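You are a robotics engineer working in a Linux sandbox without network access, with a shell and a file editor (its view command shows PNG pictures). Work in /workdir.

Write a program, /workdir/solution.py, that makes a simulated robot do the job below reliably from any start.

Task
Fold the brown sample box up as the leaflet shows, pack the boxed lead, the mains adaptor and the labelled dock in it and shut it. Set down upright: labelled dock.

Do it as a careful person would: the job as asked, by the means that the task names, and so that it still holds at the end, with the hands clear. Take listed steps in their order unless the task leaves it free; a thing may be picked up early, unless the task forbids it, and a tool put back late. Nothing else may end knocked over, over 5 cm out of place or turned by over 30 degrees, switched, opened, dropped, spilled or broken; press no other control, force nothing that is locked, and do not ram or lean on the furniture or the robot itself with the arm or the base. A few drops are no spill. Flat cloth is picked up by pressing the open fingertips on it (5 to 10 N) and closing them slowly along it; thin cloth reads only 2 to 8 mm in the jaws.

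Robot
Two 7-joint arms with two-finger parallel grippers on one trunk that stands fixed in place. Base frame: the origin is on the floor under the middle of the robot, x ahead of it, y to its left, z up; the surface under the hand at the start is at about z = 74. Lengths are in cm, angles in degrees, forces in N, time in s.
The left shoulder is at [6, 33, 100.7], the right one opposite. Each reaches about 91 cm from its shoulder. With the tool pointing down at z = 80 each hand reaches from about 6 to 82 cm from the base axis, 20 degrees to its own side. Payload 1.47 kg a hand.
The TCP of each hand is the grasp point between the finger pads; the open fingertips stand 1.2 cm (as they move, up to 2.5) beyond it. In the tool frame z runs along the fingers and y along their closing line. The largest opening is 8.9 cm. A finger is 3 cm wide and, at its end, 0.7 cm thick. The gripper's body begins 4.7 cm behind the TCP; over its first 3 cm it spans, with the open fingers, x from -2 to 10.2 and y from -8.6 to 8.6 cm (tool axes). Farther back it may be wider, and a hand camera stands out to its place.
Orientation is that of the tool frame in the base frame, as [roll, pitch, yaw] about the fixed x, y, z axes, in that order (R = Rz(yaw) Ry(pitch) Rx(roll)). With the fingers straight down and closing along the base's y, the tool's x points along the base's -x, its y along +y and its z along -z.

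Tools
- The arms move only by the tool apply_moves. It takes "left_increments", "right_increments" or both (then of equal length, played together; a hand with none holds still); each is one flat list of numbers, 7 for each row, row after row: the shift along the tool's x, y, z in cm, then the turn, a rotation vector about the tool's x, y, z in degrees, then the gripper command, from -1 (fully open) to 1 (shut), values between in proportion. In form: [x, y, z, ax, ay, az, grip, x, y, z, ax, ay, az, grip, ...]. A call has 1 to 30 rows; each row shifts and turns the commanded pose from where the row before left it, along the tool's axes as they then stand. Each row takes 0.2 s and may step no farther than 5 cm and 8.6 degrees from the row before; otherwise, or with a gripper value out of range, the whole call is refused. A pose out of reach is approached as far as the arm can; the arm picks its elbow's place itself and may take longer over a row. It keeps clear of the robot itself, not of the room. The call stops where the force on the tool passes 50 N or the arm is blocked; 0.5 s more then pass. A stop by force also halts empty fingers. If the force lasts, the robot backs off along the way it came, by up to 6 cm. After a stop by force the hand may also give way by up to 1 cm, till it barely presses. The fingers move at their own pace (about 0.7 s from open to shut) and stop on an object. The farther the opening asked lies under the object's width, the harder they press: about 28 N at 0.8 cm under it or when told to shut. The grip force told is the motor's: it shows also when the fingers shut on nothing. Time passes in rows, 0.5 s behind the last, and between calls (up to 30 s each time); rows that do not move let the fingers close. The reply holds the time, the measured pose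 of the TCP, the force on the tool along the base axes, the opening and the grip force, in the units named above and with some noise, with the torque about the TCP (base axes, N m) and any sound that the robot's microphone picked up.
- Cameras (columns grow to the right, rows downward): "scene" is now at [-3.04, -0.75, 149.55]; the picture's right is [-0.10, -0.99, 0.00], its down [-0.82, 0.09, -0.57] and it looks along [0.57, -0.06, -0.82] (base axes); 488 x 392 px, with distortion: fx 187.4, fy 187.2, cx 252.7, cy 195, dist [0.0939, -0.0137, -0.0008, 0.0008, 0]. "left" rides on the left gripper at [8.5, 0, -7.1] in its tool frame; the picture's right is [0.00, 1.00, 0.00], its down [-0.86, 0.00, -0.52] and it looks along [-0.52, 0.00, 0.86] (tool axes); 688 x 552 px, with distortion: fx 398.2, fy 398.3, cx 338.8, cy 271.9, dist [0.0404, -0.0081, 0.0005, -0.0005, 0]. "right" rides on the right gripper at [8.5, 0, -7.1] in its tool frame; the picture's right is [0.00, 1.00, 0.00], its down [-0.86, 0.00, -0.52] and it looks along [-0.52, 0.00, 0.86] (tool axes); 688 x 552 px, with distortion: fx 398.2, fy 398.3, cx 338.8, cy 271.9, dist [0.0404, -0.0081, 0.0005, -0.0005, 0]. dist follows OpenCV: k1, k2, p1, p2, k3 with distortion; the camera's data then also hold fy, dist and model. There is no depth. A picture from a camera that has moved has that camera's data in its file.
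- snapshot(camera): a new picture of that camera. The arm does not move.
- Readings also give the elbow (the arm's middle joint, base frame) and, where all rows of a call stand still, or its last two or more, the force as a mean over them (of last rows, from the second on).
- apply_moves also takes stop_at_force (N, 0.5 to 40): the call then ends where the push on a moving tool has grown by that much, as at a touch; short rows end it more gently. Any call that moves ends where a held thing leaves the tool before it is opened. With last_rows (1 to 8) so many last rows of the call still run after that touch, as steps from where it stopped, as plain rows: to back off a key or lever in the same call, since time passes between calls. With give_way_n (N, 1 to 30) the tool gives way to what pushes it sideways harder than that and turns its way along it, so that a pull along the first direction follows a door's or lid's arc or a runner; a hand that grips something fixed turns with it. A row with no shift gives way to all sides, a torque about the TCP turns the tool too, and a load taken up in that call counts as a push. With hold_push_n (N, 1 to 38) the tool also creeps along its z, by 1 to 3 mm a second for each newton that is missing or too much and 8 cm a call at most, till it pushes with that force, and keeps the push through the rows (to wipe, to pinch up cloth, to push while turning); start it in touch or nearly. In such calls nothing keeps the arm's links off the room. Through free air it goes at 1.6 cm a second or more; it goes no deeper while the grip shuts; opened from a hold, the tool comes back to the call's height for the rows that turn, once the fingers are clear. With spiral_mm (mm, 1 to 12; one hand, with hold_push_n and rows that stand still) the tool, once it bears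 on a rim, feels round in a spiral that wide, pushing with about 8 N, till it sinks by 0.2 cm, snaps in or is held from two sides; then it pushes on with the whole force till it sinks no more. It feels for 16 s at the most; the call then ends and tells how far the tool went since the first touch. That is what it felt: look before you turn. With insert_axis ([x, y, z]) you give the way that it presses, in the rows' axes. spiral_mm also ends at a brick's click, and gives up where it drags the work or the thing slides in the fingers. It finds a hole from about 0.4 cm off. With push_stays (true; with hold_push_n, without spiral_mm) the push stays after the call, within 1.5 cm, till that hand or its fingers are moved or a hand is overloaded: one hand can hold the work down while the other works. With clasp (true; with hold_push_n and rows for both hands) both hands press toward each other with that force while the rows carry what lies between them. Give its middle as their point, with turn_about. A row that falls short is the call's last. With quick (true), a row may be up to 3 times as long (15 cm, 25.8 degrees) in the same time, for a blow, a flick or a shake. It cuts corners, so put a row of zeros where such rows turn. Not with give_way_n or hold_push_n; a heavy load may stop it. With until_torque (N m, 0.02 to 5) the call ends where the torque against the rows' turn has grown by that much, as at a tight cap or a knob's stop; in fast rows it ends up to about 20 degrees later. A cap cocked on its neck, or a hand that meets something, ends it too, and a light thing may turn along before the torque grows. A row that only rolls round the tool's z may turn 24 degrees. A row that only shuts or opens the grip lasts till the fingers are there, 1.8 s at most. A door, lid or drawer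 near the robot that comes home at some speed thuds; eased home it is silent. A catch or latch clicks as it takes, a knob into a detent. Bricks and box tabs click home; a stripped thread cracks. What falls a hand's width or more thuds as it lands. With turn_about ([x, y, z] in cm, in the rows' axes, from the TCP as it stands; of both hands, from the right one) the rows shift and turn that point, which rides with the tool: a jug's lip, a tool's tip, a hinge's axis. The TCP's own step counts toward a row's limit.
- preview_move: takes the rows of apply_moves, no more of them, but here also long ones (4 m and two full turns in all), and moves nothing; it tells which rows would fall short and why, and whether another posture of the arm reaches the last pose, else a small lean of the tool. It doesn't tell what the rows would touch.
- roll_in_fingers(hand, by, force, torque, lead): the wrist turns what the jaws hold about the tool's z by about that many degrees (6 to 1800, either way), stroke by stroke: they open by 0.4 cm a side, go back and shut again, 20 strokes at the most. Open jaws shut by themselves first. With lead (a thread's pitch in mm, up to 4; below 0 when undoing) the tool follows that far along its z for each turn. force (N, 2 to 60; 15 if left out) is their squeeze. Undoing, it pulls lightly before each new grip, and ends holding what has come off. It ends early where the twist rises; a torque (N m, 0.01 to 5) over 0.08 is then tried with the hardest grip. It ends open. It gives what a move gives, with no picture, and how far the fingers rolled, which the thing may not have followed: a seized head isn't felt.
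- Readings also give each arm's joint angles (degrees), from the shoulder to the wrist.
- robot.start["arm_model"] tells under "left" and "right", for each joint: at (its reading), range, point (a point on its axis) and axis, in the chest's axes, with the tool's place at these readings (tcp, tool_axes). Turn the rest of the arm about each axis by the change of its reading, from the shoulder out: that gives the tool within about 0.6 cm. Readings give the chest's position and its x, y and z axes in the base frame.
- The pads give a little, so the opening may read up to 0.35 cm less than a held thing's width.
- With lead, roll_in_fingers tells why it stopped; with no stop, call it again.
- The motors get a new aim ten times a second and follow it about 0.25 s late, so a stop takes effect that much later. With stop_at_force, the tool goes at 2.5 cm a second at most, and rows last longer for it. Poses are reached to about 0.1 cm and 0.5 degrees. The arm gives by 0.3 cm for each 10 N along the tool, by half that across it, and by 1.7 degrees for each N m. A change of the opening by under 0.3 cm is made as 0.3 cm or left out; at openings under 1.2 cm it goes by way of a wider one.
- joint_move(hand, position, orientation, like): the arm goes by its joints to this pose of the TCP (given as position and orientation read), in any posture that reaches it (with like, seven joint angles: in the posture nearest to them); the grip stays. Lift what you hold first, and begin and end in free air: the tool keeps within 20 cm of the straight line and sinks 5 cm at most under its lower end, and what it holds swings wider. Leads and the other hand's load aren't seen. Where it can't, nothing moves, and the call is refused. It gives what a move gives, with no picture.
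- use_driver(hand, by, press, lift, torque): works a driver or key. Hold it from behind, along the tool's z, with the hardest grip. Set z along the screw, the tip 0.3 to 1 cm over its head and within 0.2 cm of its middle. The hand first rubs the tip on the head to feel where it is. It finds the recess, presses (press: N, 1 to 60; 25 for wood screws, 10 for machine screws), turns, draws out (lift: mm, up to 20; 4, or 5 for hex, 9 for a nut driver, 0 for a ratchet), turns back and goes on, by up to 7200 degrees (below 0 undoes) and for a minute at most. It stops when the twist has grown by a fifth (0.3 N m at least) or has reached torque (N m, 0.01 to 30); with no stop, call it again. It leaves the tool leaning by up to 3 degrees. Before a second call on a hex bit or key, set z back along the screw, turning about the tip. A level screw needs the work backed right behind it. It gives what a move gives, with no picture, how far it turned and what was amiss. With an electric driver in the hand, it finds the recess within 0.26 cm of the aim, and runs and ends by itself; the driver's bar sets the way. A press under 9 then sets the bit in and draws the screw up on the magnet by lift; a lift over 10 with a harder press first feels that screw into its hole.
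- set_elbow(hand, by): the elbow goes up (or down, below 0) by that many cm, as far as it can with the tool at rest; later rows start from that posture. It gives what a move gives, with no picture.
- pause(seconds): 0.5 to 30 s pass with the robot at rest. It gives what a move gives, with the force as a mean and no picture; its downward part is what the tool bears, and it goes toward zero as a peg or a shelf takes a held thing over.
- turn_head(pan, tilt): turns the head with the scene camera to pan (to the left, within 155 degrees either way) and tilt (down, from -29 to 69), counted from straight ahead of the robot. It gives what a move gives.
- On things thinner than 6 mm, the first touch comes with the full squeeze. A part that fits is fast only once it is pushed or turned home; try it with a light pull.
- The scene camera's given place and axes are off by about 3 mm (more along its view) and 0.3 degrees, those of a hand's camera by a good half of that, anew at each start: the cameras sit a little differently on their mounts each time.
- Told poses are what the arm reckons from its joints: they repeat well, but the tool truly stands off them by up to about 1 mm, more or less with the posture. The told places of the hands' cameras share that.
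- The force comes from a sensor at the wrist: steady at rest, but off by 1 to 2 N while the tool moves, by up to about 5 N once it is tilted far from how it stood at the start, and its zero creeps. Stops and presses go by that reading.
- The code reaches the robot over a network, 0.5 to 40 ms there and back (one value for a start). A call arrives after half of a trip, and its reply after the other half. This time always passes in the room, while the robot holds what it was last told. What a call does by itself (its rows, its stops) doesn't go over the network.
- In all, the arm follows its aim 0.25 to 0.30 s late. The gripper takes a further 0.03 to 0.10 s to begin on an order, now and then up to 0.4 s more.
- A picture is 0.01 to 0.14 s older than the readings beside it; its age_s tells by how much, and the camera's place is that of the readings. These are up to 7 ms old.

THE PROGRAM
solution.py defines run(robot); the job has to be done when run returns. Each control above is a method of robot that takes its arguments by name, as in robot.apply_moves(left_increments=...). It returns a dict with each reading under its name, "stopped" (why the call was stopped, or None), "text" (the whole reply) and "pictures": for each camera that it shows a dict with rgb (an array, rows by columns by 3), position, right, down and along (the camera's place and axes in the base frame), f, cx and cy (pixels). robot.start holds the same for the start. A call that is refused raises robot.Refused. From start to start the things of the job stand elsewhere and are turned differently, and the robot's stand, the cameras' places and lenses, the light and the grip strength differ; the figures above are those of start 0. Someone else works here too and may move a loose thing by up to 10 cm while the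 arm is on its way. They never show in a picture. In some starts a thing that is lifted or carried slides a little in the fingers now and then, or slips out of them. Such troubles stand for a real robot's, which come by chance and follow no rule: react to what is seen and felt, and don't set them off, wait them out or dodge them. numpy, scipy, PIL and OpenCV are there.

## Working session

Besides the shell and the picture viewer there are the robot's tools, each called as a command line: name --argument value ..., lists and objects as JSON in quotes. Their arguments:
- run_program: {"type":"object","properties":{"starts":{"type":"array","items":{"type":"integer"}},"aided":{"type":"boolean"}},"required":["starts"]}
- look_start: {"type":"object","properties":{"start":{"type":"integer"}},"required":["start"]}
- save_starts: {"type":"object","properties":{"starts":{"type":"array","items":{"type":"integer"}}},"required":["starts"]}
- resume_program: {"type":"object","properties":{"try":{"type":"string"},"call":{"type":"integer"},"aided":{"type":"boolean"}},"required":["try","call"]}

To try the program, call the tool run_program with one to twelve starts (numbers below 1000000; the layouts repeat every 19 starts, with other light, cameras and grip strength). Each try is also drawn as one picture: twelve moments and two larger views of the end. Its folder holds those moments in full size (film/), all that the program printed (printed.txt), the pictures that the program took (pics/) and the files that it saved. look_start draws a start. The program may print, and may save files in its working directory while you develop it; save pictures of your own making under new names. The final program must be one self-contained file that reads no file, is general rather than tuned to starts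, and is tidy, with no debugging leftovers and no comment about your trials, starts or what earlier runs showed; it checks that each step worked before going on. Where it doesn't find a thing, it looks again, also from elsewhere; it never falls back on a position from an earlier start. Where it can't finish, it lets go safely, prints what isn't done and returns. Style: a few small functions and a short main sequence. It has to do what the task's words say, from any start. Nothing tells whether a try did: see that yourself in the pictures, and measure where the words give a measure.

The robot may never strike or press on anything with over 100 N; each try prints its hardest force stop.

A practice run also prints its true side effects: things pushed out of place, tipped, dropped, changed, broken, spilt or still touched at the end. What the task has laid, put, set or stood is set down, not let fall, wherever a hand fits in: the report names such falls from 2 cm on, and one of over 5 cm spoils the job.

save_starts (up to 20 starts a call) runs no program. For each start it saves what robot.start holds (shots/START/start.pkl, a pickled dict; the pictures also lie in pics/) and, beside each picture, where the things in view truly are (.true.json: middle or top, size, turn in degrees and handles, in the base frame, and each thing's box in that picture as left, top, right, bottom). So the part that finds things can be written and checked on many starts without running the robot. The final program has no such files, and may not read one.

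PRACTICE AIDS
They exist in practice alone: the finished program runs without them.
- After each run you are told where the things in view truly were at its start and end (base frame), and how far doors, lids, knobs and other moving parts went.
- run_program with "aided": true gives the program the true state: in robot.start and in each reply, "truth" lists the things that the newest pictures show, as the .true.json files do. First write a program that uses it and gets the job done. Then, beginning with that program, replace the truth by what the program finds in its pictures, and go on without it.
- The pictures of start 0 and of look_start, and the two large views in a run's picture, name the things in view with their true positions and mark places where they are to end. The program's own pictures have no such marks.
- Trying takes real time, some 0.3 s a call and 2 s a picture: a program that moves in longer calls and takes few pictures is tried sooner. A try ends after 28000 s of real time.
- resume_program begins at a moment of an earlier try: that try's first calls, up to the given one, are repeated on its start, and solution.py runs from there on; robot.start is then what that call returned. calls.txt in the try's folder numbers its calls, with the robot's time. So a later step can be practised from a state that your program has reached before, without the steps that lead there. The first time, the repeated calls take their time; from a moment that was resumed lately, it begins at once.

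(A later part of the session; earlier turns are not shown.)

```bash
cd /workdir && cat src/a_geometry.py src/b_vision.py
```

```text
"""Fold a flat mailer box, pack a lead, an adaptor and a dock in it and shut it.

Lengths are in cm, angles in degrees, forces in N. Box axes: the origin lies on the table
under the middle of the base, u points to the front wall, v along it and z up.
"""
import contextlib
import re

import cv2
import numpy as np
from scipy.spatial.transform import Rotation

TABLE = 74.0
X, Y, Z = np.eye(3)
HALF = 0.15                     # half the card's thickness
FLOOR = 0.35                    # height of the floors of the tray and of the box
# size: foot, top and height; squeeze: how far under its width it is gripped; place: u and the distance beyond the box's middle
ITEMS = {
    "boxed lead": dict(colour="blue", size=((7.7, 4.5), (7.7, 4.5), 2.0), width=4.6, squeeze=0.5, place=(0.0, 3.9)),
    "mains adaptor": dict(colour="white", size=((3.9, 3.2), (4.3, 3.5), 2.6), width=3.8, squeeze=1.2, place=(3.6, -3.8)),
    "labelled dock": dict(colour="black", size=((6.3, 4.0), (5.5, 2.5), 4.8), width=4.3, squeeze=1.2, place=(-3.3, -3.8)),
}


class Trouble(Exception):
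    """A step did not work."""


# ---------------------------------------------------------------- geometry

def cs(angle):
    return np.array([np.cos(np.radians(angle)), np.sin(np.radians(angle))])


def rot(axis, angle):
    return Rotation.from_rotvec(np.multiply(axis, angle), degrees=True).as_matrix()


def down(camera):
    """Tool axes with the fingers straight down and the hand camera toward `camera`."""
    return np.c_[camera, np.cross(camera, Z), -Z]


def wrap(angle):
    return (angle + 180) % 360 - 180


def mirrored(half):
    return half + [(u, -v) for u, v in half[::-1]]


def blank_panels():
    """name: (parent, point on its crease, outward direction, outline), all as the card lies flat."""
    panels = {
        "base": (None, (-8.65, 0), X, mirrored([(-8.65, 11.15), (8.65, 11.15)])),
        "front": ("base", (8.65, 0), X, mirrored([(8.65, 11.3), (14.95, 11.3)])),
        "top": ("front", (14.95, 0), X, mirrored([(14.95, 10.9), (15.68, 10.9)])),
        "inner": ("top", (15.68, 0), X, mirrored([(15.68, 10.9), (21.8, 10.6), (21.8, 7.7), (22.05, 7.6),
                                                  (22.05, 4.6), (21.8, 4.5)])),
        "back": ("base", (-8.65, 0), -X, mirrored([(-8.65, 11.2), (-14.95, 11.2)])),
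        "lid": ("back", (-14.95, 0), -X, mirrored([(-14.95, 10.7), (-31.26, 10.7)])),
        "flap": ("lid", (-31.26, 0), -X, mirrored([(-31.26, 10.2), (-36.7, 9.1)])),
    }
    wing = [(0.7, 0), (0.95, 1.15), (1.65, 2.3), (3.0, 3.4), (6.7, 5.55), (13.55, 5.55), (15.6, 0)]
    ear = [(8.32, 11.45), (14.3, 11.45), (14.3, 16.25), (12.35, 17.3), (8.32, 17.3)]
    for s in (1, -1):
        side = [(-8.32, 11.15), (8.32, 11.15), (8.32, 17.5), (-8.32, 17.5)]
        panels["side", s] = ("base", (0, s * 11.15), s * Y, [(u, s * v) for u, v in side])
        panels["wing", s] = ("lid", (0, s * 10.7), s * Y, [(-14.95 - a, s * (10.7 + d)) for a, d in wing])
        for e in (1, -1):
            panels["ear", e, s] = (("side", s), (e * 8.32, 0), e * X, [(e * u, s * v) for u, v in ear])
    return panels


PANELS = blank_panels()


def placed(state):
    """The origin and the axes of the thing that `state` describes."""
    return np.array([state["x"], state["y"], TABLE]), rot(Z, state["yaw"])


def box_solids(state):
    """Each panel as a slab: the corners of its two faces, in the base frame."""
    frames, solids = {None: placed(state)}, []
    for name, (parent, crease, outward, outline) in PANELS.items():
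        origin, axes = frames[parent]
        pivot, bend = np.array([*crease, HALF]), rot(np.cross(outward, Z), state[name])
        origin, axes = frames[name] = origin + axes @ (pivot - bend @ pivot), axes @ bend
        solids.append(origin + np.array([[(u, v, z) for u, v in outline] for z in (0, 2 * HALF)]) @ axes.T)
    return solids


def item_solids(state):
    """An item as one block, from the length and width of its foot and top and its height."""
    origin, axes = placed(state)
    foot, top, height = state["size"]
    corners = np.array([(1, 1), (1, -1), (-1, -1), (-1, 1)]) / 2
    faces = [np.c_[corners * foot, [FLOOR] * 4], np.c_[corners * top, [FLOOR + height] * 4]]
    return [origin + np.array(faces) @ axes.T]

# ---------------------------------------------------------------- vision

MAP_CORNER, MAP_STEP, MAP_SIZE = np.array([8.0, -62.0]), 0.125, (740, 1140)
MOUNT_ERROR = {"scene": (0.3,) * 3 + (0.3,) * 3, "left": (0.2,) * 3 + (0.2,) * 3, "right": (0.2,) * 3 + (0.2,) * 3}


def colour_classes(rgb, mat_pixels):
    """Masks by colour, judged against the blue mat so that light and colour cast drop out."""
    r, g, b = np.log(rgb + 4).transpose(2, 0, 1)
    mat_r, mat_g, mat_b = np.log(np.median(mat_pixels, axis=0) + 4)
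    warm, green = r - b - (mat_r - mat_b), g - (r + b) / 2 - (mat_g - (mat_r + mat_b) / 2)
    level = np.log(rgb.max(2) + 4) - mat_b
    return {"mat": warm < 0.35,
            "card": (warm > 1.08) & (warm < 1.8) & (abs(green + 0.04) < 0.15),
            "yellow": (warm > 1.0) & (green > 0.1),
            "cool": warm < 1.08,
            "blue": warm < 0.8,
            "teal": (warm < 0.75) & (level > -0.45) & (cv2.GaussianBlur(green + 0.17 * warm, (0, 0), 1.5) > 0.035),
            "white": (abs(warm - 0.9) < 0.17) & (level > -0.2),
            "dim": level < -0.55,
            "black": (warm > 0.55) & (level < -0.7)}


def tidied(mask, line, gap):
    """The mask without lines and gaps under these widths, in pixels."""
    disc = lambda size: cv2.getStructuringElement(cv2.MORPH_ELLIPSE, (size, size))
    return cv2.morphologyEx(cv2.morphologyEx(np.uint8(mask), cv2.MORPH_OPEN, disc(line)), cv2.MORPH_CLOSE, disc(gap))


def patches(mask, least, most):
    """The connected parts of a mask with an area between these, in square cm."""
    count, labels, boxes, _ = cv2.connectedComponentsWithStats(np.uint8(mask), connectivity=4)
    return [labels == i for i in range(1, count) if least < boxes[i, 4] * MAP_STEP ** 2 < most]


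def hull(mask):
    corners = cv2.findNonZero(np.uint8(mask))
    canvas = np.zeros(mask.shape, np.uint8)
    return (canvas if corners is None else cv2.fillConvexPoly(canvas, cv2.convexHull(corners), 1)) > 0


class View:
    """A picture laid flat on the table, where every outline is a shadow cast from the camera."""

    def __init__(self, camera, picture):
        self.camera, self.eye = camera, np.array(picture["position"], float)
        self.axes = np.array([picture[k] for k in ("right", "down", "along")], float)
        self.f = picture["f"]
        lens = np.array([[self.f, 0, picture["cx"]], [0, picture.get("fy", self.f), picture["cy"]], [0, 0, 1]])
        rgb = np.ascontiguousarray(picture["rgb"], np.float32)
        rgb = cv2.undistort(cv2.GaussianBlur(rgb, (0, 0), 0.7), lens, np.array(picture.get("dist", [0.0] * 5), float))
        to_camera = self.axes @ np.c_[MAP_STEP * X, MAP_STEP * Y, np.array([*MAP_CORNER, TABLE]) - self.eye]
        self.rgb = cv2.warpPerspective(rgb, lens @ to_camera, MAP_SIZE, flags=cv2.INTER_LINEAR | cv2.WARP_INVERSE_MAP)
        rows, columns = np.ogrid[:MAP_SIZE[1], :MAP_SIZE[0]]
        seen = (to_camera[2, 0] * columns + to_camera[2, 1] * rows + to_camera[2, 2] > 5) & (self.rgb.max(2) > 12)
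        blue = rgb[rgb[..., 2] > 1.5 * rgb[..., 0] + 6]
        classes = colour_classes(self.rgb, blue if len(blue) > 200 else [(55, 90, 120)])
        self.mask = {name: (mask & seen).astype(np.float32) for name, mask in classes.items()}
        self.warmth = self.rgb[..., 0] - self.rgb[..., 2]

    def shadow(self, points, state):
        """Map pixels of points, allowing for how the camera really sits on its mount."""
        error = np.array([state[self.camera, i] for i in range(6)]).reshape(2, 3) @ self.axes
        rays = (points - self.eye - error[0]) @ rot(error[1], 1)
        drop = np.maximum(-rays[..., 2:], 1.0)
        return (self.eye[:2] + rays[..., :2] * (self.eye[2] - TABLE) / drop - MAP_CORNER) / MAP_STEP

    def silhouette(self, solids, state):
        canvas = np.zeros(MAP_SIZE[::-1], np.uint8)
        for solid in solids:
            faces = np.round(16 * self.shadow(solid, state)).astype(np.int32)
            rims = np.stack([faces[0], np.roll(faces[0], 1, 0), np.roll(faces[1], 1, 0), faces[1]], 1)
            for polygon in (*faces, *rims):
                cv2.fillPoly(canvas, [polygon], 1, shift=4)
        return canvas

    def evidence(self):
        return self.mask["card"] - self.mask["mat"]


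def sample(image, pixels):
    pixels = pixels.astype(np.float32)
    return cv2.remap(image, pixels[..., 0], pixels[..., 1], cv2.INTER_LINEAR)


def edge_segments(solids):
    return np.concatenate([np.stack([face, np.roll(face, 1, 0)], 1) for solid in solids for face in solid])


def outline_points(view, solids, state):
    """Points on the model's outline: their segment, their place along it, their pixel and the outward normal."""
    segments = edge_segments(solids)
    counts = np.round(np.linalg.norm(segments[:, 1] - segments[:, 0], axis=1) / 0.8).astype(int)
    index = np.repeat(np.arange(len(counts)), counts)
    share = np.concatenate([(np.arange(n) + 0.5) / max(n, 1) for n in counts])[:, None]
    start, step = segments[index, 0], segments[index, 1] - segments[index, 0]
    pixel = view.shadow(start + share * step, state)
    tangent = view.shadow(start + (share + 0.01) * step, state) - pixel
    normal = tangent[:, ::-1] * (1, -1) / (np.linalg.norm(tangent, axis=1, keepdims=True) + 1e-9)
    cover = sample(view.silhouette(solids, state).astype(np.float32),
                   pixel[:, None] + np.array([-5, -1.2, 1.2, 5])[:, None] * normal[:, None])
    drop = (cover[:, :2] - cover[:, 2:]).sum(1)
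    keep = abs(drop) > 1.6
    return index[keep], share[keep], pixel[keep], (normal * np.sign(drop)[:, None])[keep]


def edge_offsets(view, pixel, normal, span):
    """How many pixels along each normal the card gives way to the mat; nan where it doesn't."""
    gap = int(np.ceil(2.2 * (view.eye[2] - TABLE) / view.f / MAP_STEP))
    steps = np.arange(-span - gap - 3, span + gap + 4)
    line = pixel[:, None] + steps[:, None] * normal[:, None]
    card, mat, warmth = (sample(image, line) for image in (view.mask["card"], view.mask["mat"], view.warmth))
    centres, band = np.flatnonzero(abs(steps) <= span), np.arange(gap + 1, gap + 4)
    clear = np.minimum(card[:, centres[:, None] - band].mean(2), mat[:, centres[:, None] + band].mean(2))
    slope = warmth[:, centres - 1] - warmth[:, centres + 1]
    best = centres[np.argmax((clear > 0.7) * slope, axis=1)]
    rows = np.arange(len(pixel))
    window = warmth[rows[:, None], best[:, None] + np.arange(-gap - 2, gap + 3)]
    inside = (window - window[:, -1:]) / np.maximum(window[:, :1] - window[:, -1:], 1)
    offsets = steps[best] + np.clip(inside, 0, 1).sum(1) - gap - 2.5
    return np.where(clear[rows, best - centres[0]] > 0.7, offsets, np.nan)


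def refine(views, state, spread):
    """Fit the entries of `state` named in `spread` to the card's edges. Gives the length of edge that fits."""
    keys, sigma = list(spread), np.array(list(spread.values()), float)
    prior = np.array([state[k] for k in keys])
    for span in (14, 10, 6, 4, 3, 3):
        solids = box_solids(state)
        nudged = [{**state, k: state[k] + 0.02} for k in keys]
        models = [edge_segments(box_solids(s)) for s in nudged]
        slopes, misses, fitted = [np.diag(1 / sigma)], [(prior - [state[k] for k in keys]) / sigma], 0
        for view in views:
            index, share, pixel, normal = outline_points(view, solids, state)
            if not len(index):
                continue
            offset = edge_offsets(view, pixel, normal, span)
            moved = [view.shadow(m[index, 0] * (1 - share) + m[index, 1] * share, s) for m, s in zip(models, nudged)]
            slope = np.einsum("kij,ij->ik", np.array(moved) - pixel, normal) / 0.02
            distance = np.hypot(np.linalg.norm(pixel * MAP_STEP + MAP_CORNER - view.eye[:2], axis=1), view.eye[2] - TABLE)
            weight = 1 / (1 + (2 * offset / span) ** 2) / (1 + 2 * distance / view.f / MAP_STEP)
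            found = ~np.isnan(offset)
            slopes.append((slope * weight[:, None])[found])
            misses.append((offset * weight)[found])
            fitted += 0.8 * np.sum(abs(offset[found]) < 2)
        change = np.linalg.lstsq(np.vstack(slopes), np.concatenate(misses), rcond=None)[0]
        for key, step in zip(keys, change):
            state[key] += step
    return fitted


def search_pose(view, evidence, model, state, turns, scale=0.25):
    """Search the whole table for the model's silhouette. Gives the share of it that the evidence bears out."""
    shrink = lambda image: cv2.resize(image, None, fx=scale, fy=scale, interpolation=cv2.INTER_AREA)
    margin, best = 40, (-np.inf,)
    evidence = cv2.copyMakeBorder(shrink(evidence), *[margin] * 4, cv2.BORDER_CONSTANT)
    for yaw in state["yaw"] + np.array(turns):
        shape = view.silhouette(model({**state, "yaw": yaw}), state)
        halo = cv2.dilate(shape, np.ones((23, 23), np.uint8))
        left, top, width, height = cv2.boundingRect(halo)
        if min(width, height) < 24:
            return 0
        template = shrink((2 * shape.astype(np.float32) - halo)[top:top + height, left:left + width])
        _, score, _, at = cv2.minMaxLoc(cv2.matchTemplate(evidence, template, cv2.TM_CCORR))
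        shift = ((np.array(at) - margin) / scale - (left, top)) * MAP_STEP
        best = max(best, (score / scale ** 2 / shape.sum(), yaw, *shift))
    state.update(x=state["x"] + best[2], y=state["y"] + best[3], yaw=wrap(best[1]))
    return best[0]


def search_box(view, state, postures, turns):
    """The place and the posture in which the box best matches a view."""
    def search(posture):
        found = {**state, **posture}
        search_pose(view, evidence, box_solids, found, turns)
        return search_pose(view, evidence, box_solids, found, range(-6, 7, 2)) * view.silhouette(box_solids(found), found).sum(), found
    evidence = view.evidence()
    return max(map(search, postures or [{}]), key=lambda result: result[0])[1]


def fit_box(views, state, doubts, free=()):
    """Change over to crease angles from each list in `doubts` where they match clearly better, and refine."""
    evidence = [view.evidence() for view in views]

    def score(shape):
        solids = box_solids({**state, **shape})
        return sum(e[v.silhouette(solids, state) > 0].sum() for v, e in zip(views, evidence))
    for shapes in doubts:
        state.update(max([{}, *shapes], key=lambda shape: score(shape) - 150 * bool(shape)))
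    spread = {"x": 2, "y": 2, "yaw": 5, **{name: 6 for name in PANELS if state[name]}, **dict(free)}
    fitted, missing = refine(views, state, spread), 0
    for view in views:
        _, _, pixel, normal = outline_points(view, box_solids(state), state)
        if len(pixel):
            missing += 0.8 * sample(view.mask["mat"], (pixel - 6 * normal)[None]).sum()
    return fitted > 30 and missing < 0.12 * fitted


def loose_patches(view, state, without):
    """The outlines of things on the table or the box that are neither mat nor tray nor card, nor mainly of the colour `without`."""
    mask = {name: image > 0 for name, image in view.mask.items()}
    union = lambda parts: np.any([*parts, np.zeros_like(mask["mat"])], axis=0)
    tray = union(map(hull, patches(tidied(mask["yellow"], 3, 9), 40, np.inf)))
    open_mat = union(patches(mask["mat"] & ~tray, 70, np.inf))
    loose = tidied((mask["cool"] | mask["dim"] & tray) & (~open_mat | mask["teal"]), 3, 9)
    loose[tidied(tidied(mask[without] & loose, 1, 7), 21, 1) > 0] = 0
    table = hull(tidied(open_mat | tray, 25, 1) | view.silhouette(box_solids(state), state))
    return [loose & cv2.dilate(np.uint8(patch), np.ones((7, 7))) > 0
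            for patch in patches(tidied(loose, 15, 1), 9, 110) if table[patch].mean() > 0.9]


def fit_item(view, state, item):
    """Where the item best matches a patch of its colour, and how well (0 to 1)."""
    best = item, 0
    for patch in loose_patches(view, state, "white" if item["colour"] == "black" else "black"):
        if view.mask[item["colour"]][patch].mean() > 0.45:
            found = {**state, **item}
            for turns, scale in ((range(0, 180, 30), 0.25), (range(0, 180, 9), 0.5), (range(-6, 7, 2), 1)):
                search_pose(view, patch.astype(np.float32), item_solids, found, turns, scale)
            shape = view.silhouette(item_solids(found), found) > 0
            best = max(best, (found, (shape & patch).sum() / (shape | patch).sum()), key=lambda result: result[1])
    return best


def cloth_spot(view, state):
    """Where to hold a cloth that lies over the card: next to the covered part, but off the card. None if it is bare."""
    card = view.silhouette(box_solids(state), state)
    covered = tidied(card * (view.mask["cool"] > view.mask["mat"]), 19, 1)
    covered[:, :int((40 - MAP_CORNER[0]) / MAP_STEP)] = 0
    if covered.sum() * MAP_STEP ** 2 < 15:
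        return None
    beside = np.argwhere(cv2.distanceTransform(1 - card, cv2.DIST_L2, 5) > 4 / MAP_STEP)
    nearest = beside[np.argmin(np.linalg.norm(beside - np.argwhere(covered).mean(0), axis=1))]
    return nearest[::-1] * MAP_STEP + MAP_CORNER


def table_marks(view):
    """The x of the table's near edge, the tray's middle and the y of its left end."""
    mat_columns = np.flatnonzero(view.mask["mat"].mean(0) > 0.25)
    if not len(mat_columns):
        return None
    yellow = view.mask["yellow"][:, mat_columns[0]:mat_columns[0] + int(44 / MAP_STEP)]
    count, _, boxes, middles = cv2.connectedComponentsWithStats(tidied(yellow, 5, 45))
    if count < 2 or boxes[1:, 4].max() * MAP_STEP ** 2 < 80:
        return None
    tray = 1 + np.argmax(boxes[1:, 4])
    edge = MAP_CORNER[0] + mat_columns[0] * MAP_STEP
    return edge, middles[tray] * MAP_STEP + (edge, MAP_CORNER[1]), MAP_CORNER[1] + (boxes[tray, 1] + boxes[tray, 3]) * MAP_STEP


def new_state():
    state = dict.fromkeys([*PANELS, *((camera, i) for camera in MOUNT_ERROR for i in range(6))], 0.0)
    return {**state, "x": 50.0, "y": 22.0, "yaw": 0.0}
```

```bash
cd /workdir && cat src/c_arms.py src/d_job.py
```

```text
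# ---------------------------------------------------------------- arms

OPEN = 8.89
CLEAR = TABLE + 18              # height of the TCP at which a hand may travel
SHOULDER = {"left": (6, 33, 100.7), "right": (6, -33, 100.7)}
PARK = {"left": ((40, 58, 102), (-36, 0, 0, 90, 0, 85, -36)), "right": ((54, -31, 102), (2, 3, 0, 105, 0, 70, 2))}


def reach(opening):
    """How far the fingertips stand beyond the TCP."""
    return np.sqrt(5.5 ** 2 - (3.5465 - (OPEN - opening) / 2) ** 2) - 2.99


def moved(pose, shift=0, turn=np.eye(3), pivot=0):
    """A pose (position, axes, opening) turned about a pivot and shifted."""
    return pivot + shift + turn @ (pose[0] - pivot), turn @ pose[1], pose[2]


def opened(pose, opening):
    return pose[0], pose[1], opening


def backed(pose, distance):
    return moved(pose, -distance * pose[1][:, 2])


def within_reach(hand, pose):
    """The pose, drawn toward the shoulder as far as the arm's length demands."""
    x, y, z = pose[0] - 25 * pose[1][:, 2] - SHOULDER[hand]
    return moved(pose, np.array([x, y, 0]) * min(np.sqrt((70.5 ** 2 - z ** 2) / (x ** 2 + y ** 2)) - 1, 0))


def between(start, end, share):
    turn = Rotation.from_matrix(start[1].T @ end[1]).as_rotvec()
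    axes = start[1] @ Rotation.from_rotvec(share * turn).as_matrix()
    return start[0] + share * (end[0] - start[0]), axes, start[2] + share * (end[2] - start[2])


def increment(start, end):
    turn = Rotation.from_matrix(start[1].T @ end[1]).as_rotvec(degrees=True)
    return np.r_[start[1].T @ (end[0] - start[0]), turn, np.clip(1 - 2 * end[2] / OPEN, -1, 1)]


class Arms:
    """Moves the hands through poses in the base frame."""

    def __init__(self, robot):
        self.robot, self.reading, self.clicked = robot, dict(robot.start), False
        self.aim = {hand: (*self.measured(hand), OPEN) for hand in PARK}

    def call(self, control, **arguments):
        try:
            reply = getattr(self.robot, control)(**arguments)
        except self.robot.Refused as refusal:
            raise Trouble(f"{control} was refused: {refusal}") from None
        self.reading = {**{k: v for k, v in self.reading.items() if "mean" not in k}, **reply}
        self.clicked |= bool(re.search("heard:.*click", reply["text"]))
        return reply

    def measured(self, hand):
        axes = Rotation.from_euler("xyz", self.reading[hand + "_orientation"], degrees=True).as_matrix()
        return np.array(self.reading[hand + "_position"], float), axes

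    def force(self, hand):
        return np.array(self.reading.get(hand + "_mean force", self.reading[hand + "_force"]), float)

    def holds(self, hand):
        return self.reading[hand + "_finger_force"] > 5 and self.reading[hand + "_opening"] > 0.15

    def sync(self, *hands):
        for hand in hands:
            self.aim[hand] = (*self.measured(hand), self.aim[hand][2])

    def rows(self, frames, step, turn):
        rows, last = [], self.aim
        for frame in frames:
            sizes = [abs(increment(last[hand], pose)) for hand, pose in frame.items()]
            count = int(max(max(np.linalg.norm(s[:3]) / step, np.linalg.norm(s[3:6]) / turn) for s in sizes) - 1e-6) + 1
            rows += [{hand: between(last[hand], pose, (i + 1) / count) for hand, pose in frame.items()} for i in range(count)]
            last = frame
        return rows

    def play(self, frames, step=3.0, turn=8.0, settle=0, carrying=False, **options):
        """Go through frames ({hand: pose}). True where the touch asked for in the options ended the move."""
        rows = self.rows(frames + frames[-1:] * settle, step, turn)
        while rows:
            hands, poses = list(rows[0]), [self.aim] + rows[:30]
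            increments = {hand + "_increments": np.ravel([increment(a[hand], b[hand]) for a, b in zip(poses, poses[1:])]).tolist()
                          for hand in hands}
            reply = self.call("apply_moves", **increments, **options)
            stopped, short = reply["stopped"] or "", re.search(".*out of reach.*", reply["text"])
            row = re.search(r"row (\d+)", stopped)
            done = min(int(row[1]) if row else 30, len(rows), 30)
            self.aim.update(rows[done - 1])
            rows = rows[done:]
            if stopped or short or "hold_push_n" in options:
                self.sync(*hands)
            if "as much as was asked" in stopped:
                return True
            if short or stopped and (carrying or "left the tool" not in stopped):
                raise Trouble(stopped or short[0])
            if stopped:
                rows = self.rows(rows or [poses[-1]], step, turn)
        return False

    def move(self, hand, *poses, **options):
        return self.play([{hand: pose} for pose in poses], **options)

    def grip(self, hand, opening):
        self.move(hand, opened(self.aim[hand], opening), settle=3)

    def rise(self, hand, height=CLEAR):
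        pose, lift = self.aim[hand], height - self.aim[hand][0][2]
        if lift > 2:
            self.move(hand, moved(pose, lift / 2 * Z), within_reach(hand, moved(pose, lift * Z)), settle=1)
            self.sync(hand)

    def travel(self, hand, goal):
        """Up, across and down; a wide turn goes by way of the camera pointing ahead."""
        self.rise(hand)
        start = self.aim[hand]
        over = within_reach(hand, moved(goal, max(start[0][2] - goal[0][2], CLEAR - goal[0][2], 0) * Z))
        via = [((start[0] + over[0]) / 2, down(X), goal[2])] if start[1][:, 0] @ goal[1][:, 0] < -0.3 else []
        self.move(hand, *via, over, goal, step=4, settle=1)

    def swing(self, hand, pose, posture):
        """Go by the joints, in the posture nearest to the given one."""
        angles = Rotation.from_matrix(pose[1]).as_euler("xyz", degrees=True)
        self.call("joint_move", hand=hand, position=pose[0].tolist(), orientation=angles.tolist(), like=list(map(float, posture)))
        self.sync(hand)

    def straddle(self, hand, pose, approach=6.5):
        """Slide the open fingers over an edge of the card."""
        self.travel(hand, backed(pose, approach))
        if self.move(hand, pose, step=0.5, stop_at_force=8):
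            raise Trouble("the fingers came down on the card")

    def press(self, hand, pose, force):
        """Set the fingertips down on what lies just under `pose` and leave them pushing straight down."""
        self.travel(hand, moved(pose, 7 * Z))
        self.move(hand, pose, step=0.5, stop_at_force=10)
        if self.measured(hand)[0][2] > pose[0][2] + 1.5:
            raise Trouble("something is in the fingers' way")
        self.move(hand, self.aim[hand], settle=7 + 8 * (force > 30), hold_push_n=force, push_stays=True, insert_axis=(-self.aim[hand][1][2]).tolist())

    def park(self, *hands):
        for hand in hands:
            if self.holds(hand):
                self.grip(hand, min(self.reading[hand + "_opening"] + 2, OPEN))
            self.rise(hand)
        for hand in hands:
            position, posture = PARK[hand]
            if np.linalg.norm(self.aim[hand][0] - position) > 2:
                self.rise(hand, position[2] - 4)
                self.swing(hand, (np.array(position), down(X)), posture)


# ---------------------------------------------------------------- the robot at the box

class Job(Arms):
    """The arms together with what is known of the box and the table."""

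    def __init__(self, robot):
        super().__init__(robot)
        self.state, self.shapes, self.postures = new_state(), [], []
        self.edge = self.tray = self.tray_end = None

    @property
    def far(self):
        """The sign of v on the side of the box away from the robot."""
        return -np.sign(self.state["yaw"])

    def hand(self, end):
        """The hand at the front (1) or back (-1) end of the box."""
        return "left" if end * self.state["yaw"] > 0 else "right"

    def end(self, hand):
        return 1 if hand == self.hand(1) else -1

    def point(self, point):
        origin, box = placed(self.state)
        return origin + box @ point

    def axis(self, direction):
        return placed(self.state)[1] @ direction

    def pose(self, point, axes, opening=0.0, spot=(0, 0, 0)):
        """The pose that puts `spot` (tool axes, from the middle of the fingertips) at `point` (box axes)."""
        axes = self.axis(axes)
        return self.point(point) - axes @ (spot + reach(opening) * Z), axes, opening

    def finger(self, u, z, lean=0, opening=0.0, forward=0.0):
        """On the centre line, the jaws closing along u, the wrist leaning toward the front."""
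        return self.pose((u, 0, z), rot(Y, lean) @ down(self.far * Y), opening, (0, self.far * forward, 0))

    def view(self, camera):
        view = View(camera, self.call("snapshot", camera=camera)["pictures"][camera])
        view.mask["card"][:, :int(((self.edge or 9) - MAP_CORNER[0]) / MAP_STEP)] = 0
        return view

    def above(self, hand, u, camera=None):
        camera = self.end(hand) * X if camera is None else camera
        self.travel(hand, within_reach(hand, self.pose((u, 0, 24), down(camera))))
        return self.view(hand)

    def fits(self, *views, free=()):
        """Fit the box to the views, trying the shapes that it may have now; a bad fit changes nothing."""
        state = dict(self.state)
        good = fit_box(views, state, [self.postures, self.shapes], free)
        self.state.update(state if good else {})
        return good

    def check(self, *views, free=()):
        if not self.fits(*views, free=free):
            raise Trouble("the box is not where it was")

    def confirm(self):
        """Make sure from the head's camera that nothing has moved the box."""
        state = dict(self.state)
        if not fit_box([self.view("scene")], state, []) or np.linalg.norm(placed(state)[0] - placed(self.state)[0]) > 1.3:
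            raise Trouble("the box is not where it was")

    def look(self, hand, u, camera=None):
        """Measure the box from a hand above it and from the head."""
        self.check(self.above(hand, u, camera), self.view("scene"))

    def survey(self):
        """With the hands out of the way, search the whole table for the box and the tray."""
        self.park("left", "right")
        for pan, tilt in ((8, 55), (25, 50), (-10, 60)):
            self.call("turn_head", pan=pan, tilt=tilt)
            view = self.view("scene")
            self.state = search_box(view, self.state, self.postures, range(0, 360, 5) if self.edge is None else range(-40, 41, 5))
            marks = table_marks(view)
            if marks and self.fits(view):
                self.edge, self.tray, self.tray_end = marks
                return
        raise Trouble("the box or the tray is not to be seen")

    def insist(self, action, tries=3):
        """Repeat an action till it tells that its result shows; after trouble, find the box anew."""
        for attempt in range(tries):
            try:
                if action(attempt):
                    return
                trouble = Trouble("it does not stay as it should")
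            except Trouble as error:
                trouble = error
                self.survey()
                self.play([{hand: opened(self.aim[hand], OPEN) for hand in PARK}], settle=3)
            print("Not yet:", trouble)
        raise trouble

    def station(self, name):
        """Where the middle of the base is to lie, so that the hands reach and the card stays off the tray."""
        lid_to_tray = self.state["yaw"] > 0
        near = max(48, self.edge + 21.5)
        y = max(25, self.tray_end + 40) if lid_to_tray else max(21, self.tray_end + 26)
        lid_x, pack_x = max(43.5 if lid_to_tray else 47, self.edge + 19.5), max(43, self.edge + 7)
        lid_y, pack_y = (y + 3.5, max(64 - pack_x, self.tray_end + 34)) if lid_to_tray else (self.tray_end + 18,) * 2
        return np.array({"near": (near, y), "work": (min(near, 53, self.edge + 24), y), "lid": (lid_x, lid_y), "pack": (pack_x, pack_y)}[name])

    def astray(self, station, slack=1):
        """The shift and the turn that would bring the box to a station; None if it is there."""
        shift = np.r_[self.station(station) - (self.state["x"], self.state["y"]), 0]
        turn = 90 * np.sign(self.state["yaw"]) - self.state["yaw"]
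        return (shift, turn) if max(abs(shift[0]) / 1.4, abs(shift[1]) / 2, abs(turn) / 4) > slack else None

    def drag(self, hands, shift, turn, **options):
        middle = self.point((0, 0, 0))
        frames = [{hand: moved(self.aim[hand], share * shift, rot(Z, share * turn), middle) for hand in hands}
                  for share in np.linspace(0, 1, 7)[1:]]
        self.play(frames, step=0.7, turn=2, settle=1, **options)
        self.state.update(x=middle[0] + shift[0], y=middle[1] + shift[1], yaw=self.state["yaw"] + turn)

    def touch(self, end):
        """Press on one end of the card, as far out as the hand reaches and the table bears it."""
        def overreach(u):
            place = self.point((u, 0, 0))[:2]
            return max(self.edge + 4 - place[0], 0) + max(np.linalg.norm(place - SHOULDER[self.hand(end)][:2]) - 64, 0)
        places = (-34, -29, -24, -19) if end < 0 else (19, 12, 5, -2) if self.state["front"] < 5 else (-2,)
        self.pin(self.hand(end), self.finger(min(places, key=overreach), 0.8, 15 * end), 12)

    def slide_to(self, station, slack=1):
        """Draw the card over the table, a fingertip on each of its ends."""
        for _ in range(4):
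            if not (way := self.astray(station, slack)):
                return
            self.touch(1)
            self.touch(-1)
            self.confirm()
            self.drag(PARK, *way, hold_push_n=12)
            self.survey()
        raise Trouble("the card does not slide to its place")

    def tipped(self, pose, angle):
        """A pose turned about the crease of the back wall, as the base rises."""
        return moved(pose, turn=rot(self.axis(Y), -angle), pivot=self.point((-8.65, 0, HALF)))

    def take_front_wall(self):
        """Pinch the double front wall with the left hand and set the base flat."""
        self.park("right")
        self.look("left", 5 * self.end("left"))
        grip, tilt = self.finger(8.3, 2.5, opening=3.5), self.state["base"]
        self.straddle("left", self.tipped(grip, tilt))
        self.grip("left", 0.3)
        if not 0.5 < self.reading["left_opening"] < 1.6:
            raise Trouble("the front wall is not in the fingers")
        self.move("left", *[self.tipped(opened(grip, 0.3), angle) for angle in np.linspace(tilt, 0, 5)], step=1.5)
        self.state["base"] = 0

    def carry_to(self, station, flat=False):
        """Move the standing box by its front wall."""
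        for _ in range(3):
            if not self.astray(station) and not (flat and self.state["base"] > 2):
                return
            self.take_front_wall()
            if way := self.astray(station):
                self.drag(["left"], *way)
            self.grip("left", 3)
            self.survey()
        raise Trouble("the box does not come to its place")

    def pin(self, hand, pose, force):
        """Press with one hand, the other making room first."""
        other = self.hand(-self.end(hand))
        if self.end(other) * self.axis(X) @ (self.aim[other][0] - pose[0]) < 18:
            self.park(other)
        self.press(hand, pose, force)

    def hold(self, hand, u, force, v=0):
        """Pin the card to the table, leaning away from the other hand."""
        end = self.end(hand)
        self.pin(hand, self.pose((u, v, 0.7), rot(Y, 30 * end) @ down(end * X), spot=(1.6, 0, 0)), force)


class Panel:
    """A panel that lies on the table, worked by the back of the shut fingers."""

    def __init__(self, job, hand, crease, outward, length):
        self.job, self.hand, self.crease, self.outward, self.length = job, hand, np.array([*crease, 0]), outward, length
        self.axes = down(job.end(hand) * X if outward[1] else job.far * Y)
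        self.back = -0.6 * np.sign(self.axes[:, 1] @ outward) * Y

    def at(self, r, z):
        return self.job.pose(self.crease + r * self.outward + z * Z, self.axes, spot=self.back)

    def arc(self, angle):
        """The pose that holds the panel at this angle: by its edge while it is low, later by its face."""
        if angle < 90:
            r, z = self.length * cs(angle)
            return self.at(r + HALF + 0.3, max(0.5, z - 2.4))
        return self.at(*((0, HALF) + min(5, self.length - 0.6) * cs(angle) + HALF * cs(angle - 90)))

    def corner(self, side):
        position, axes, _ = self.job.aim[self.hand]
        return position + axes @ (self.back + 1.6 * side * X + reach(0) * Z)

    def prise(self, push=10):
        """Push on the edge, rock the finger so that a corner gets under it, and lift till the crease gives."""
        job, hand = self.job, self.hand
        outward, along = job.axis(self.outward), job.axis(self.axes[:, 0])
        swivel = np.cross(along, outward)
        corner = job.point(self.crease + (self.length + 0.9) * self.outward) - 1.6 * along
        start = moved(self.at(self.length + 0.9, 0.5), turn=rot(swivel, 5), pivot=corner)
        job.travel(hand, moved(start, 7 * Z))
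        if job.move(hand, start, step=0.5, stop_at_force=8):
            raise Trouble("something is in the fingers' way")
        job.move(hand, start, settle=1)
        zero = job.force(hand)
        on_table = {"hold_push_n": float(np.clip(4 + zero[2], 1, 8))}
        job.move(hand, moved(start, -0.4 * Z), step=0.15, settle=1)
        job.move(hand, job.aim[hand], settle=3, **on_table)
        for stroke in range(8):
            felt = job.force(hand) - zero
            lack = push - (felt @ outward - 0.4 * felt[2])
            if lack < 1.5:
                break
            job.move(hand, moved(job.aim[hand], -(min(0.6, 0.06 * lack) if stroke else 0.9) * outward), step=0.1, settle=1, **on_table)
        job.move(hand, moved(job.aim[hand], 0.1 * Z, rot(np.cross(Z, along), 10), self.corner(1)), turn=2.5)
        job.move(hand, moved(job.aim[hand], 0.1 * Z + 0.25 * outward, rot(swivel, -10), self.corner(-1)), turn=2.5)
        first = np.degrees(0.6 / self.length)
        shifts = [self.length * (cs(angle) - cs(first)) @ np.array([outward, Z]) for angle in np.linspace(first, 53, 16)[1:]]
        job.move(hand, *[moved(job.aim[hand], shift) for shift in shifts], step=0.6)
        job.move(hand, moved(job.aim[hand], 4 * outward), step=1, settle=1)
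        job.sync(hand)

    def sweep(self, top):
        """Get behind the lifted edge and push the panel up to `top`."""
        job, hand = self.job, self.hand
        job.travel(hand, self.at(self.length + 1, 1.2))
        job.move(hand, *map(self.arc, np.arange(25, top, 5)), self.arc(top), step=1, settle=2)

    def fold(self, top):
        """Bend the panel past where it is to rest, let the crease take, and draw the finger off."""
        self.sweep(top)
        self.job.call("pause", seconds=5)
        self.job.move(self.hand, *map(self.arc, np.linspace(top, 90, 4)), self.at(2, 6), self.at(2, 11), step=2)
```

```bash
cd /workdir && cat src/e_steps.py src/f_pack.py
```

```text
# ---------------------------------------------------------------- folding

def uncover(job):
    """If a cloth lies over one end of the blank, hold the cloth still and draw the blank out from under it."""
    spot = cloth_spot(job.view("scene"), job.state)
    if spot is None:
        return
    end = -1 if job.axis(X)[:2] @ (spot - job.point((0, 0, 0))[:2]) > 0 else 1
    room = min(solid[..., 1].min() for solid in box_solids(job.state)) - job.tray_end - 1
    job.press(job.hand(-end), (np.array([*spot, TABLE + 4.5]), rot(Y, -20) @ down(X), 0.0), 8)
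    job.press(job.hand(end), job.finger(10 if end > 0 else -22, 0.8, 25 * end), 12)
    job.drag([job.hand(end)], min(room, 17) * end * job.axis(X), 0, hold_push_n=12)
    job.survey()


def find_box(job):
    """Find the blank, lay it along the table's edge and learn from it how the cameras sit."""
    def action(_):
        job.slide_to("near")
        views = [job.view("scene")]
        for hand, u in zip(PARK, (2, -22) if job.state["yaw"] > 0 else (-14, 14)):
            views += [job.above(hand, u, camera) for camera in (X, job.far * Y, -X)]
            job.park(hand)
        job.check(*views, free={(camera, i): error for camera in MOUNT_ERROR for i, error in enumerate(MOUNT_ERROR[camera])})
        return True
    job.survey()
    uncover(job)
    job.insist(action)


def bend(job, name, panel, prepare, top, wanted, along=()):
    """Prise a flat panel up and fold it, farther each time, till it rests at the wanted angle."""
    def action(attempt):
        prepare()
        job.look(panel.hand, panel.crease[0])
        if job.state[name] < 10:
            panel.prise()
        panel.fold(top + min(2 * max(wanted + 2 - job.state[name], 0), 8) * (job.state[name] > 45))
        job.look(panel.hand, panel.crease[0])
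        return job.state[name] >= wanted - 2 * attempt
    job.shapes = [{name: angle, **{other: -15 * (angle > 70) for other in along}} for angle in (0, 20, 40, 55, 70, 80, 90)]
    job.insist(action, 4)


def fold_sides(job):
    end = job.end("left")
    for s, station in ((-job.far, "near"), (job.far, "work")):
        def prepare():
            job.slide_to(station)
            job.hold("right", -5 * end, 26)
        panel = Panel(job, "left", (3 * end, 11.15 * s), s * Y, 6.35)
        bend(job, ("side", s), panel, prepare, 160, 85, [("ear", e, s) for e in (1, -1)])


def fold_ear(job, e, s, station):
    """Take an ear between the fingers from above and swing it in."""
    def fork(angle, height, opening):
        """The farther the swing, the more the fingers lean in, or the ear would lever its side wall out."""
        swing = np.clip((angle - 40) / 80, 0, 1)
        up, lean = (np.array([0, *(cs(job.state["side", s] * (1 - swing) + end * swing) * (s, 1))]) for end in (90, 97))
        tip = (8.32 * e, 11.15 * s, HALF) + 4 * rot(up, -e * s * angle) @ (e * X) + height * up
        camera = -s * job.far * rot(lean, -e * s * angle) @ (e * X)
        return job.pose(tip, np.c_[camera, np.cross(camera, lean), -lean], opening)

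    def action(_):
        job.slide_to(station, 1.5)
        job.hold("right", -28 if job.state["yaw"] > 0 else 20, 15, -6 * s)
        job.look("left", 5 * e, e * X)
        angle = min(job.state["ear", e, s], 60)
        job.straddle("left", fork(angle, 3.5, 5.5), 5.5)
        job.move("left", fork(angle, 3.5, 0.6), settle=4)
        job.move("left", *[fork(a, 3.5, 0.6) for a in np.linspace(angle, 145, 22)], settle=2)
        job.call("pause", seconds=6)
        job.move("left", *[fork(a, 3.5, 0.6) for a in np.linspace(145, 83, 9)], fork(83, 3.5, 2), fork(83, 11, 2), step=2)
        job.state["ear", e, s] = 83
        job.look("left", 5 * e, e * X)
        return job.state["ear", e, s] > 60
    job.shapes = [{("ear", e, s): angle} for angle in (83, *range(-50, 40, 8))]
    job.insist(action)


def fold_ears(job):
    for s, station in ((job.far, "work"), (-job.far, "near")):
        for e in (job.end("left"), job.end("right")):
            fold_ear(job, e, s, station)


def roll_inner_wall(job, hand):
    """With one finger outside the front wall, roll the inner wall down with the other."""
    def outside(angle):
        return job.finger(*((8.65, HALF) + 5.1 * cs(angle) + HALF * cs(angle - 90)), 48, 8.8, 4.4)

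    def rolled(angle):
        (u, z), lean = (7.9, 6.4) + (4 + (angle - 180) / 33) * cs(angle) + HALF * cs(angle - 90), (245 - angle) / 3.3
        opening = (8.9 - u) / cs(lean)[0]
        return job.finger(8.9, z - opening * cs(lean)[1], lean, opening, opening / 2)

    start = min(job.state["front"], 60) - 12
    job.travel(hand, backed(outside(start), 9))
    job.move(hand, outside(start), step=1.5)
    over = [job.finger(8.95, 5.1, lean, 5.8, 2.9) for lean in (48, 48, 48, 48, 30)]
    job.move(hand, *map(outside, np.linspace(start, 88, 12)), *over, step=0.5, turn=3, settle=1)
    jammed = job.move(hand, *map(rolled, range(180, 246, 5)), step=0.2, turn=2, settle=1, stop_at_force=18)
    if jammed or job.reading[hand + "_opening"] > 4.8:
        raise Trouble("the inner wall catches on the ears")


def press_tabs(job, hand):
    """Pinch the double wall low down, leaning out a while to lift the tabs over the floor, and press them home with the palm."""
    def slanted(z, opening):
        return job.pose((8.3, 2 * job.far, z), rot(X, 30 * job.far) @ down(job.far * Y), opening)

    stages = ((3.0, 0), (2.5, 4), (2.0, 8), (1.5, 11), (1.2, 5), (0.9, 0))
    pinch = [opened(job.finger(8.85, 0.9, lean, opening, opening / 2), max(opening - 0.9, 0)) for opening, lean in stages]
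    job.move(hand, *pinch, step=0.08, turn=1, settle=8)
    job.grip(hand, 0.95)
    job.move(hand, job.finger(8.35, 2.6, 0, 0.95), slanted(2.4, 0.95), step=0.5, turn=4, settle=1)
    job.move(hand, slanted(1.7, 0.95), slanted(1.7, 0.45), step=0.3, settle=3)
    for _ in range(16):
        if job.clicked:
            break
        force, along = job.force(hand), job.axis(Y)
        shift = 0.04 * (force @ along) * along - np.clip((43 - np.linalg.norm(force)) / 45, 0, 0.4) * Z
        job.move(hand, moved(job.aim[hand], shift), step=0.15, settle=2)
    job.move(hand, slanted(1.7, 0.45), slanted(1.7, 3), settle=3)


def seat_wall_top(job):
    job.pin(job.hand(1), job.finger(7.9, 7.3), 38)
    job.rise(job.hand(1))


def fold_front(job):
    hand = job.hand(1)
    panel = Panel(job, hand, (8.65, 0), X, 12.95)

    def prepare():
        job.slide_to("work", 3)
        job.hold(job.hand(-1), -4, 24)
        job.look(hand, 14)

    def raise_wall(_):
        prepare()
        if job.state["front"] < 5:
            panel.prise()
        panel.sweep(80)
        circle = [job.finger(*((8.6, 6.6) + 5 * cs(angle))) for angle in range(90, 227, 8)]
        job.move(hand, *circle, step=0.4, settle=10, stop_at_force=20)
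        reached = np.argmin([np.linalg.norm(pose[0] - job.aim[hand][0]) for pose in circle])
        job.move(hand, *circle[reached::-2], job.finger(14, 13), step=1.5)
        job.look(hand, 14)
        return job.state["front"] > 35 and job.state["top"] + job.state["inner"] > 55

    def roll(attempt):
        if attempt:
            prepare()
        if job.state["front"] < 80:
            roll_inner_wall(job, hand)
        else:
            job.straddle(hand, job.finger(8.95, 2.5, 0, 3.2, 1.6))
        press_tabs(job, hand)
        job.look(hand, 8)
        return job.state["front"] > 80 and (job.clicked or attempt > 2)

    stages = ((0, 0, 0), (10, 5, 0), (45, 8, 4), (52, 31, 55), (52, 37, 70), (90, 80, 100))
    job.shapes = [dict(zip(("front", "top", "inner"), angles)) for angles in stages]
    job.insist(raise_wall)
    job.clicked = False
    job.insist(roll, 4)
    seat_wall_top(job)
    job.state.update(front=90, top=90, inner=90)


def fold_back(job):
    """Tip the box back by its front wall, so that the table bends the back wall up."""
    def action(_):
        job.take_front_wall()
        tipped = [job.tipped(job.aim["left"], angle) for angle in range(0, 81, 5)]
        job.move("left", *tipped, step=1.5)
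        job.call("pause", seconds=4)
        job.move("left", *tipped[::-1], step=1.5, settle=1)
        job.grip("left", 3)
        job.survey()
        return job.state["back"] > 6
    job.shapes = []
    job.postures = [{"base": tipped * angle, "back": angle} for tipped in (0, 1) for angle in (0.1, 6, 12, 18, 25, 33)]
    job.insist(action)


def bend_lid(job):
    """Bend the flap and the wings while the front hand pins the lid."""
    def pin(station, u, lean):
        job.carry_to(station)
        job.pin(job.hand(1), job.finger(u, 0.8, lean), 25)

    hand = job.hand(-1)
    bend(job, "flap", Panel(job, hand, (-31.26, 0), -X, 5.44), lambda: pin("lid", -23, 40), 102, 52)
    for s, station in ((-job.far, "lid"), (job.far, "pack")):
        bend(job, ("wing", s), Panel(job, hand, (-25.2, 10.7 * s), s * Y, 5.6), lambda: pin(station, -17.5, 25), 158, 87)


# ---------------------------------------------------------------- packing

def hover(job, pose):
    """Bring the right hand to a pose with its elbow kept in, away from whatever stands beside the table."""
    tuck, camera = np.clip(1.5 * (pose[0][0] - 46), -25, 25), np.degrees(np.arctan2(pose[1][1, 0], pose[1][0, 0]))
    job.swing("right", within_reach("right", pose), (tuck, 0, -tuck, 120, 0, 55, -camera))


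def sight(job, item):
    """Look for an item with the right hand's camera; if it shows, note where it lies."""
    found, match = fit_item(job.view("right"), job.state, item)
    item.update({key: found[key] for key in ("x", "y", "yaw") if match > 0.55})
    return match > 0.55


def grasp_pose(item, height):
    camera, opening = np.r_[cs((item["yaw"] + 65) % 180 - 65), 0], item["width"] + 2.1
    return np.array([item["x"], item["y"], TABLE + height + reach(item["width"])]), down(camera), opening


def locate(job, item):
    """Search the tray, the box and the table between them, and end over the item with the jaws square to it."""
    box = job.point((0, 0, 0))[:2]
    for x, y in (job.tray, box - (0, 4), (job.tray + box) / 2, job.tray + (10, 6), job.tray + (-6, 6)):
        job.park("right")
        job.grip("right", OPEN)
        hover(job, (np.array([x, y, TABLE + 28]), rot(Y, -20) @ down(X), OPEN))
        if sight(job, item):
            for _ in range(3):
                place = np.array([item["x"], item["y"]])
                hover(job, grasp_pose(item, 17))
                if not sight(job, item):
                    break
                if np.linalg.norm(place - (item["x"], item["y"])) < 1.5:
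                    return
    raise Trouble("it is not to be seen")


def pick(job, item):
    job.move("right", grasp_pose(item, 8))
    if job.move("right", grasp_pose(item, 0.65), step=0.5, stop_at_force=5) and job.aim["right"][0][2] > grasp_pose(item, 1.2)[0][2]:
        raise Trouble("the fingers came down on something")
    job.grip("right", item["width"] - item["squeeze"])
    if not job.holds("right"):
        job.grip("right", 1.5)
    if not job.holds("right"):
        raise Trouble("the fingers missed it")


def set_down(job, goal):
    """Lower what the right hand holds till it stands, and let go."""
    if not job.move("right", moved(goal, 1.2 * Z), step=0.5, stop_at_force=4, carrying=True):
        job.move("right", moved(goal, -0.6 * Z), step=0.12, stop_at_force=3, carrying=True)
    job.grip("right", job.reading["right_opening"] + 1.4)


def carry(job, goal):
    """Take what the right hand holds over the card to its place; after trouble, take it back."""
    start = job.aim["right"]
    corners = np.vstack([solid.reshape(-1, 3) for solid in box_solids(job.state)])
    lift = (corners[corners[:, 1] < job.state["y"] + 12, 2].max() - TABLE + 1.5) * Z
    try:
        job.move("right", moved(start, lift), moved(goal, lift), step=2, turn=6, settle=1, carrying=True)
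        job.confirm()
    except Trouble:
        if job.holds("right"):
            job.move("right", moved(start, lift), step=2, turn=6, carrying=True)
            set_down(job, start)
        raise
    set_down(job, goal)


def pack_item(job, item):
    def action(_):
        job.carry_to("pack", flat=True)
        locate(job, item)
        pick(job, item)
        u, beyond = item["place"]
        goal = job.pose((u, job.far * beyond, 0.6), down(job.end("left") * X), job.aim["right"][2])
        carry(job, goal)
        job.rise("right", goal[0][2] + 17)
        return sight(job, item) and np.linalg.norm(goal[0][:2] - (item["x"], item["y"])) < 2
    job.insist(action, 5)


def pack(job):
    job.shapes = []
    job.survey()
    for item in ITEMS.values():
        pack_item(job, {**item, "x": job.tray[0], "y": job.tray[1], "yaw": 0.0})


# ---------------------------------------------------------------- shutting

def raise_lid(job):
    """Swing the lid up by its near wing, so that it comes to rest high enough for a finger to get under it."""
    hand, s = job.hand(-1), -job.far
    job.park(job.hand(1))
    job.look(hand, -22)
    flat = job.pose((-22.4, s * (10.7 + 3.4 * cs(job.state["wing", s])[0]), 3.6), rot(Y, -50) @ down(X))
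    at = lambda angle, opening: opened(job.tipped(flat, -angle), opening)
    rest = job.state["back"]
    job.straddle(hand, at(rest, 4), 8)
    job.grip(hand, 0)
    job.move(hand, *[at(angle, 0) for angle in np.linspace(rest, 78, 16)], step=1.5)
    job.call("pause", seconds=3)
    job.move(hand, *[at(angle, 0) for angle in np.linspace(78, 32, 11)], step=1.5)
    job.grip(hand, 3)
    job.move(hand, backed(job.aim[hand], 14))


def close_lid(job):
    """The back hand turns the lid over; the front hand keeps the box from sliding and tucks the flap in."""
    front, back = job.hand(1), job.hand(-1)

    def ahead(u, z):
        return job.pose((u, 0, z), rot(Y, 30) @ down(X), 7, (-1.6, 0, 0))

    def behind(wall, lid, along, lean=55):
        point = (-8.65, HALF) + 6.3 * cs(180 - wall) + along * cs(180 - wall - lid) + HALF * cs(270 - wall - lid)
        return job.finger(*point, -lean, forward=0.6)

    def on_flap(lid, flap, along):
        return ahead(*((-8.65, 6.45) + 16.31 * cs(90 - lid) + along * cs(90 - lid - flap) + HALF * cs(180 - lid - flap)))

    job.travel(front, ahead(13, 5.3))
    job.move(front, ahead(8.9, 5.3), step=1)
    job.travel(back, job.finger(-35, 9, -47, forward=0.6))
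    job.move(back, job.finger(-34, 2.7, -47, forward=0.6), job.finger(-29, 2.7, -47, forward=0.6), step=1.5)
    job.move(back, *[behind(wall, 0, 14, 47) for wall in np.linspace(15, 55, 6)],
             *[behind(wall, 0, along) for wall, along in np.linspace((55, 14), (90, 6), 7)], step=1.2, settle=1)
    job.move(back, *[behind(91, lid, 6 + max(lid - 36, 0) / 10) for lid in range(5, 56, 5)], step=0.4, settle=1)
    job.move(front, ahead(12.5, 5.5), ahead(12.5, 15.5), on_flap(60, 35, 4.3), step=2, settle=1)
    tuck = ((60, 58, 4.3), (61, 70, 4.1), (62, 82, 3.9), (63, 94, 3.7), (65, 105, 3.5), (70, 105, 3.3), (75, 105, 3.1))
    job.play([{front: on_flap(*stage), back: behind(91, stage[0] - 3, 2 + stage[0] / 10)} for stage in tuck], step=0.25, settle=2)
    job.move(front, ahead(12, 9), ahead(12, 5.3), ahead(9, 5.3), step=1.5)
    if job.move(back, *[behind(91, lid, 9.5 + (lid - 72) / 4.5, 55 - (lid - 72) / 1.2) for lid in (78, 83, 87, 89)], step=0.3, stop_at_force=14):
        raise Trouble("the lid catches on something")
    job.move(back, job.aim[back], settle=15, hold_push_n=12, insert_axis=(-job.aim[back][1][2]).tolist())
    job.rise(back)
    job.move(front, ahead(14, 6))
    job.park(back)


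def shut(job):
    def action(_):
        if job.state["back"] < 18:
            raise_lid(job)
        job.park(job.hand(-1))
        job.look(job.hand(1), 5)
        if job.state["back"] < 12:
            return False
        close_lid(job)
        job.look(job.hand(1), 5)
        return job.state["lid"] > 84
    job.postures = [{"base": 0, "back": back, "lid": lid, "flap": 87 if lid > 80 else 60} for back, lid in
                    ((90, 91), (90, 75), (88, 58), (75, 45), (60, 30), (45, 20), (33, 0), (25, 0), (18, 0), (12, 0), (5, 0))]
    job.insist(action, 4)
    seat_wall_top(job)
    job.survey()
    if job.state["lid"] < 80:
        raise Trouble("the lid has sprung open")


STEPS = {"finding the blank": find_box, "folding the sides": fold_sides, "folding the ears": fold_ears,
         "folding the front wall": fold_front, "folding the back wall": fold_back,
         "bending the flap and the wings": bend_lid, "packing": pack, "shutting the lid": shut}


def run(robot):
    job, left_to_do = Job(robot), list(STEPS)
    try:
        for name, step in STEPS.items():
            step(job)
            left_to_do.remove(name)
        print("The box is folded, packed and shut.")
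    except Trouble as trouble:
        print(f"Not done: {', '.join(left_to_do)} ({trouble}).")
        with contextlib.suppress(Trouble):
            job.park("left", "right")
```

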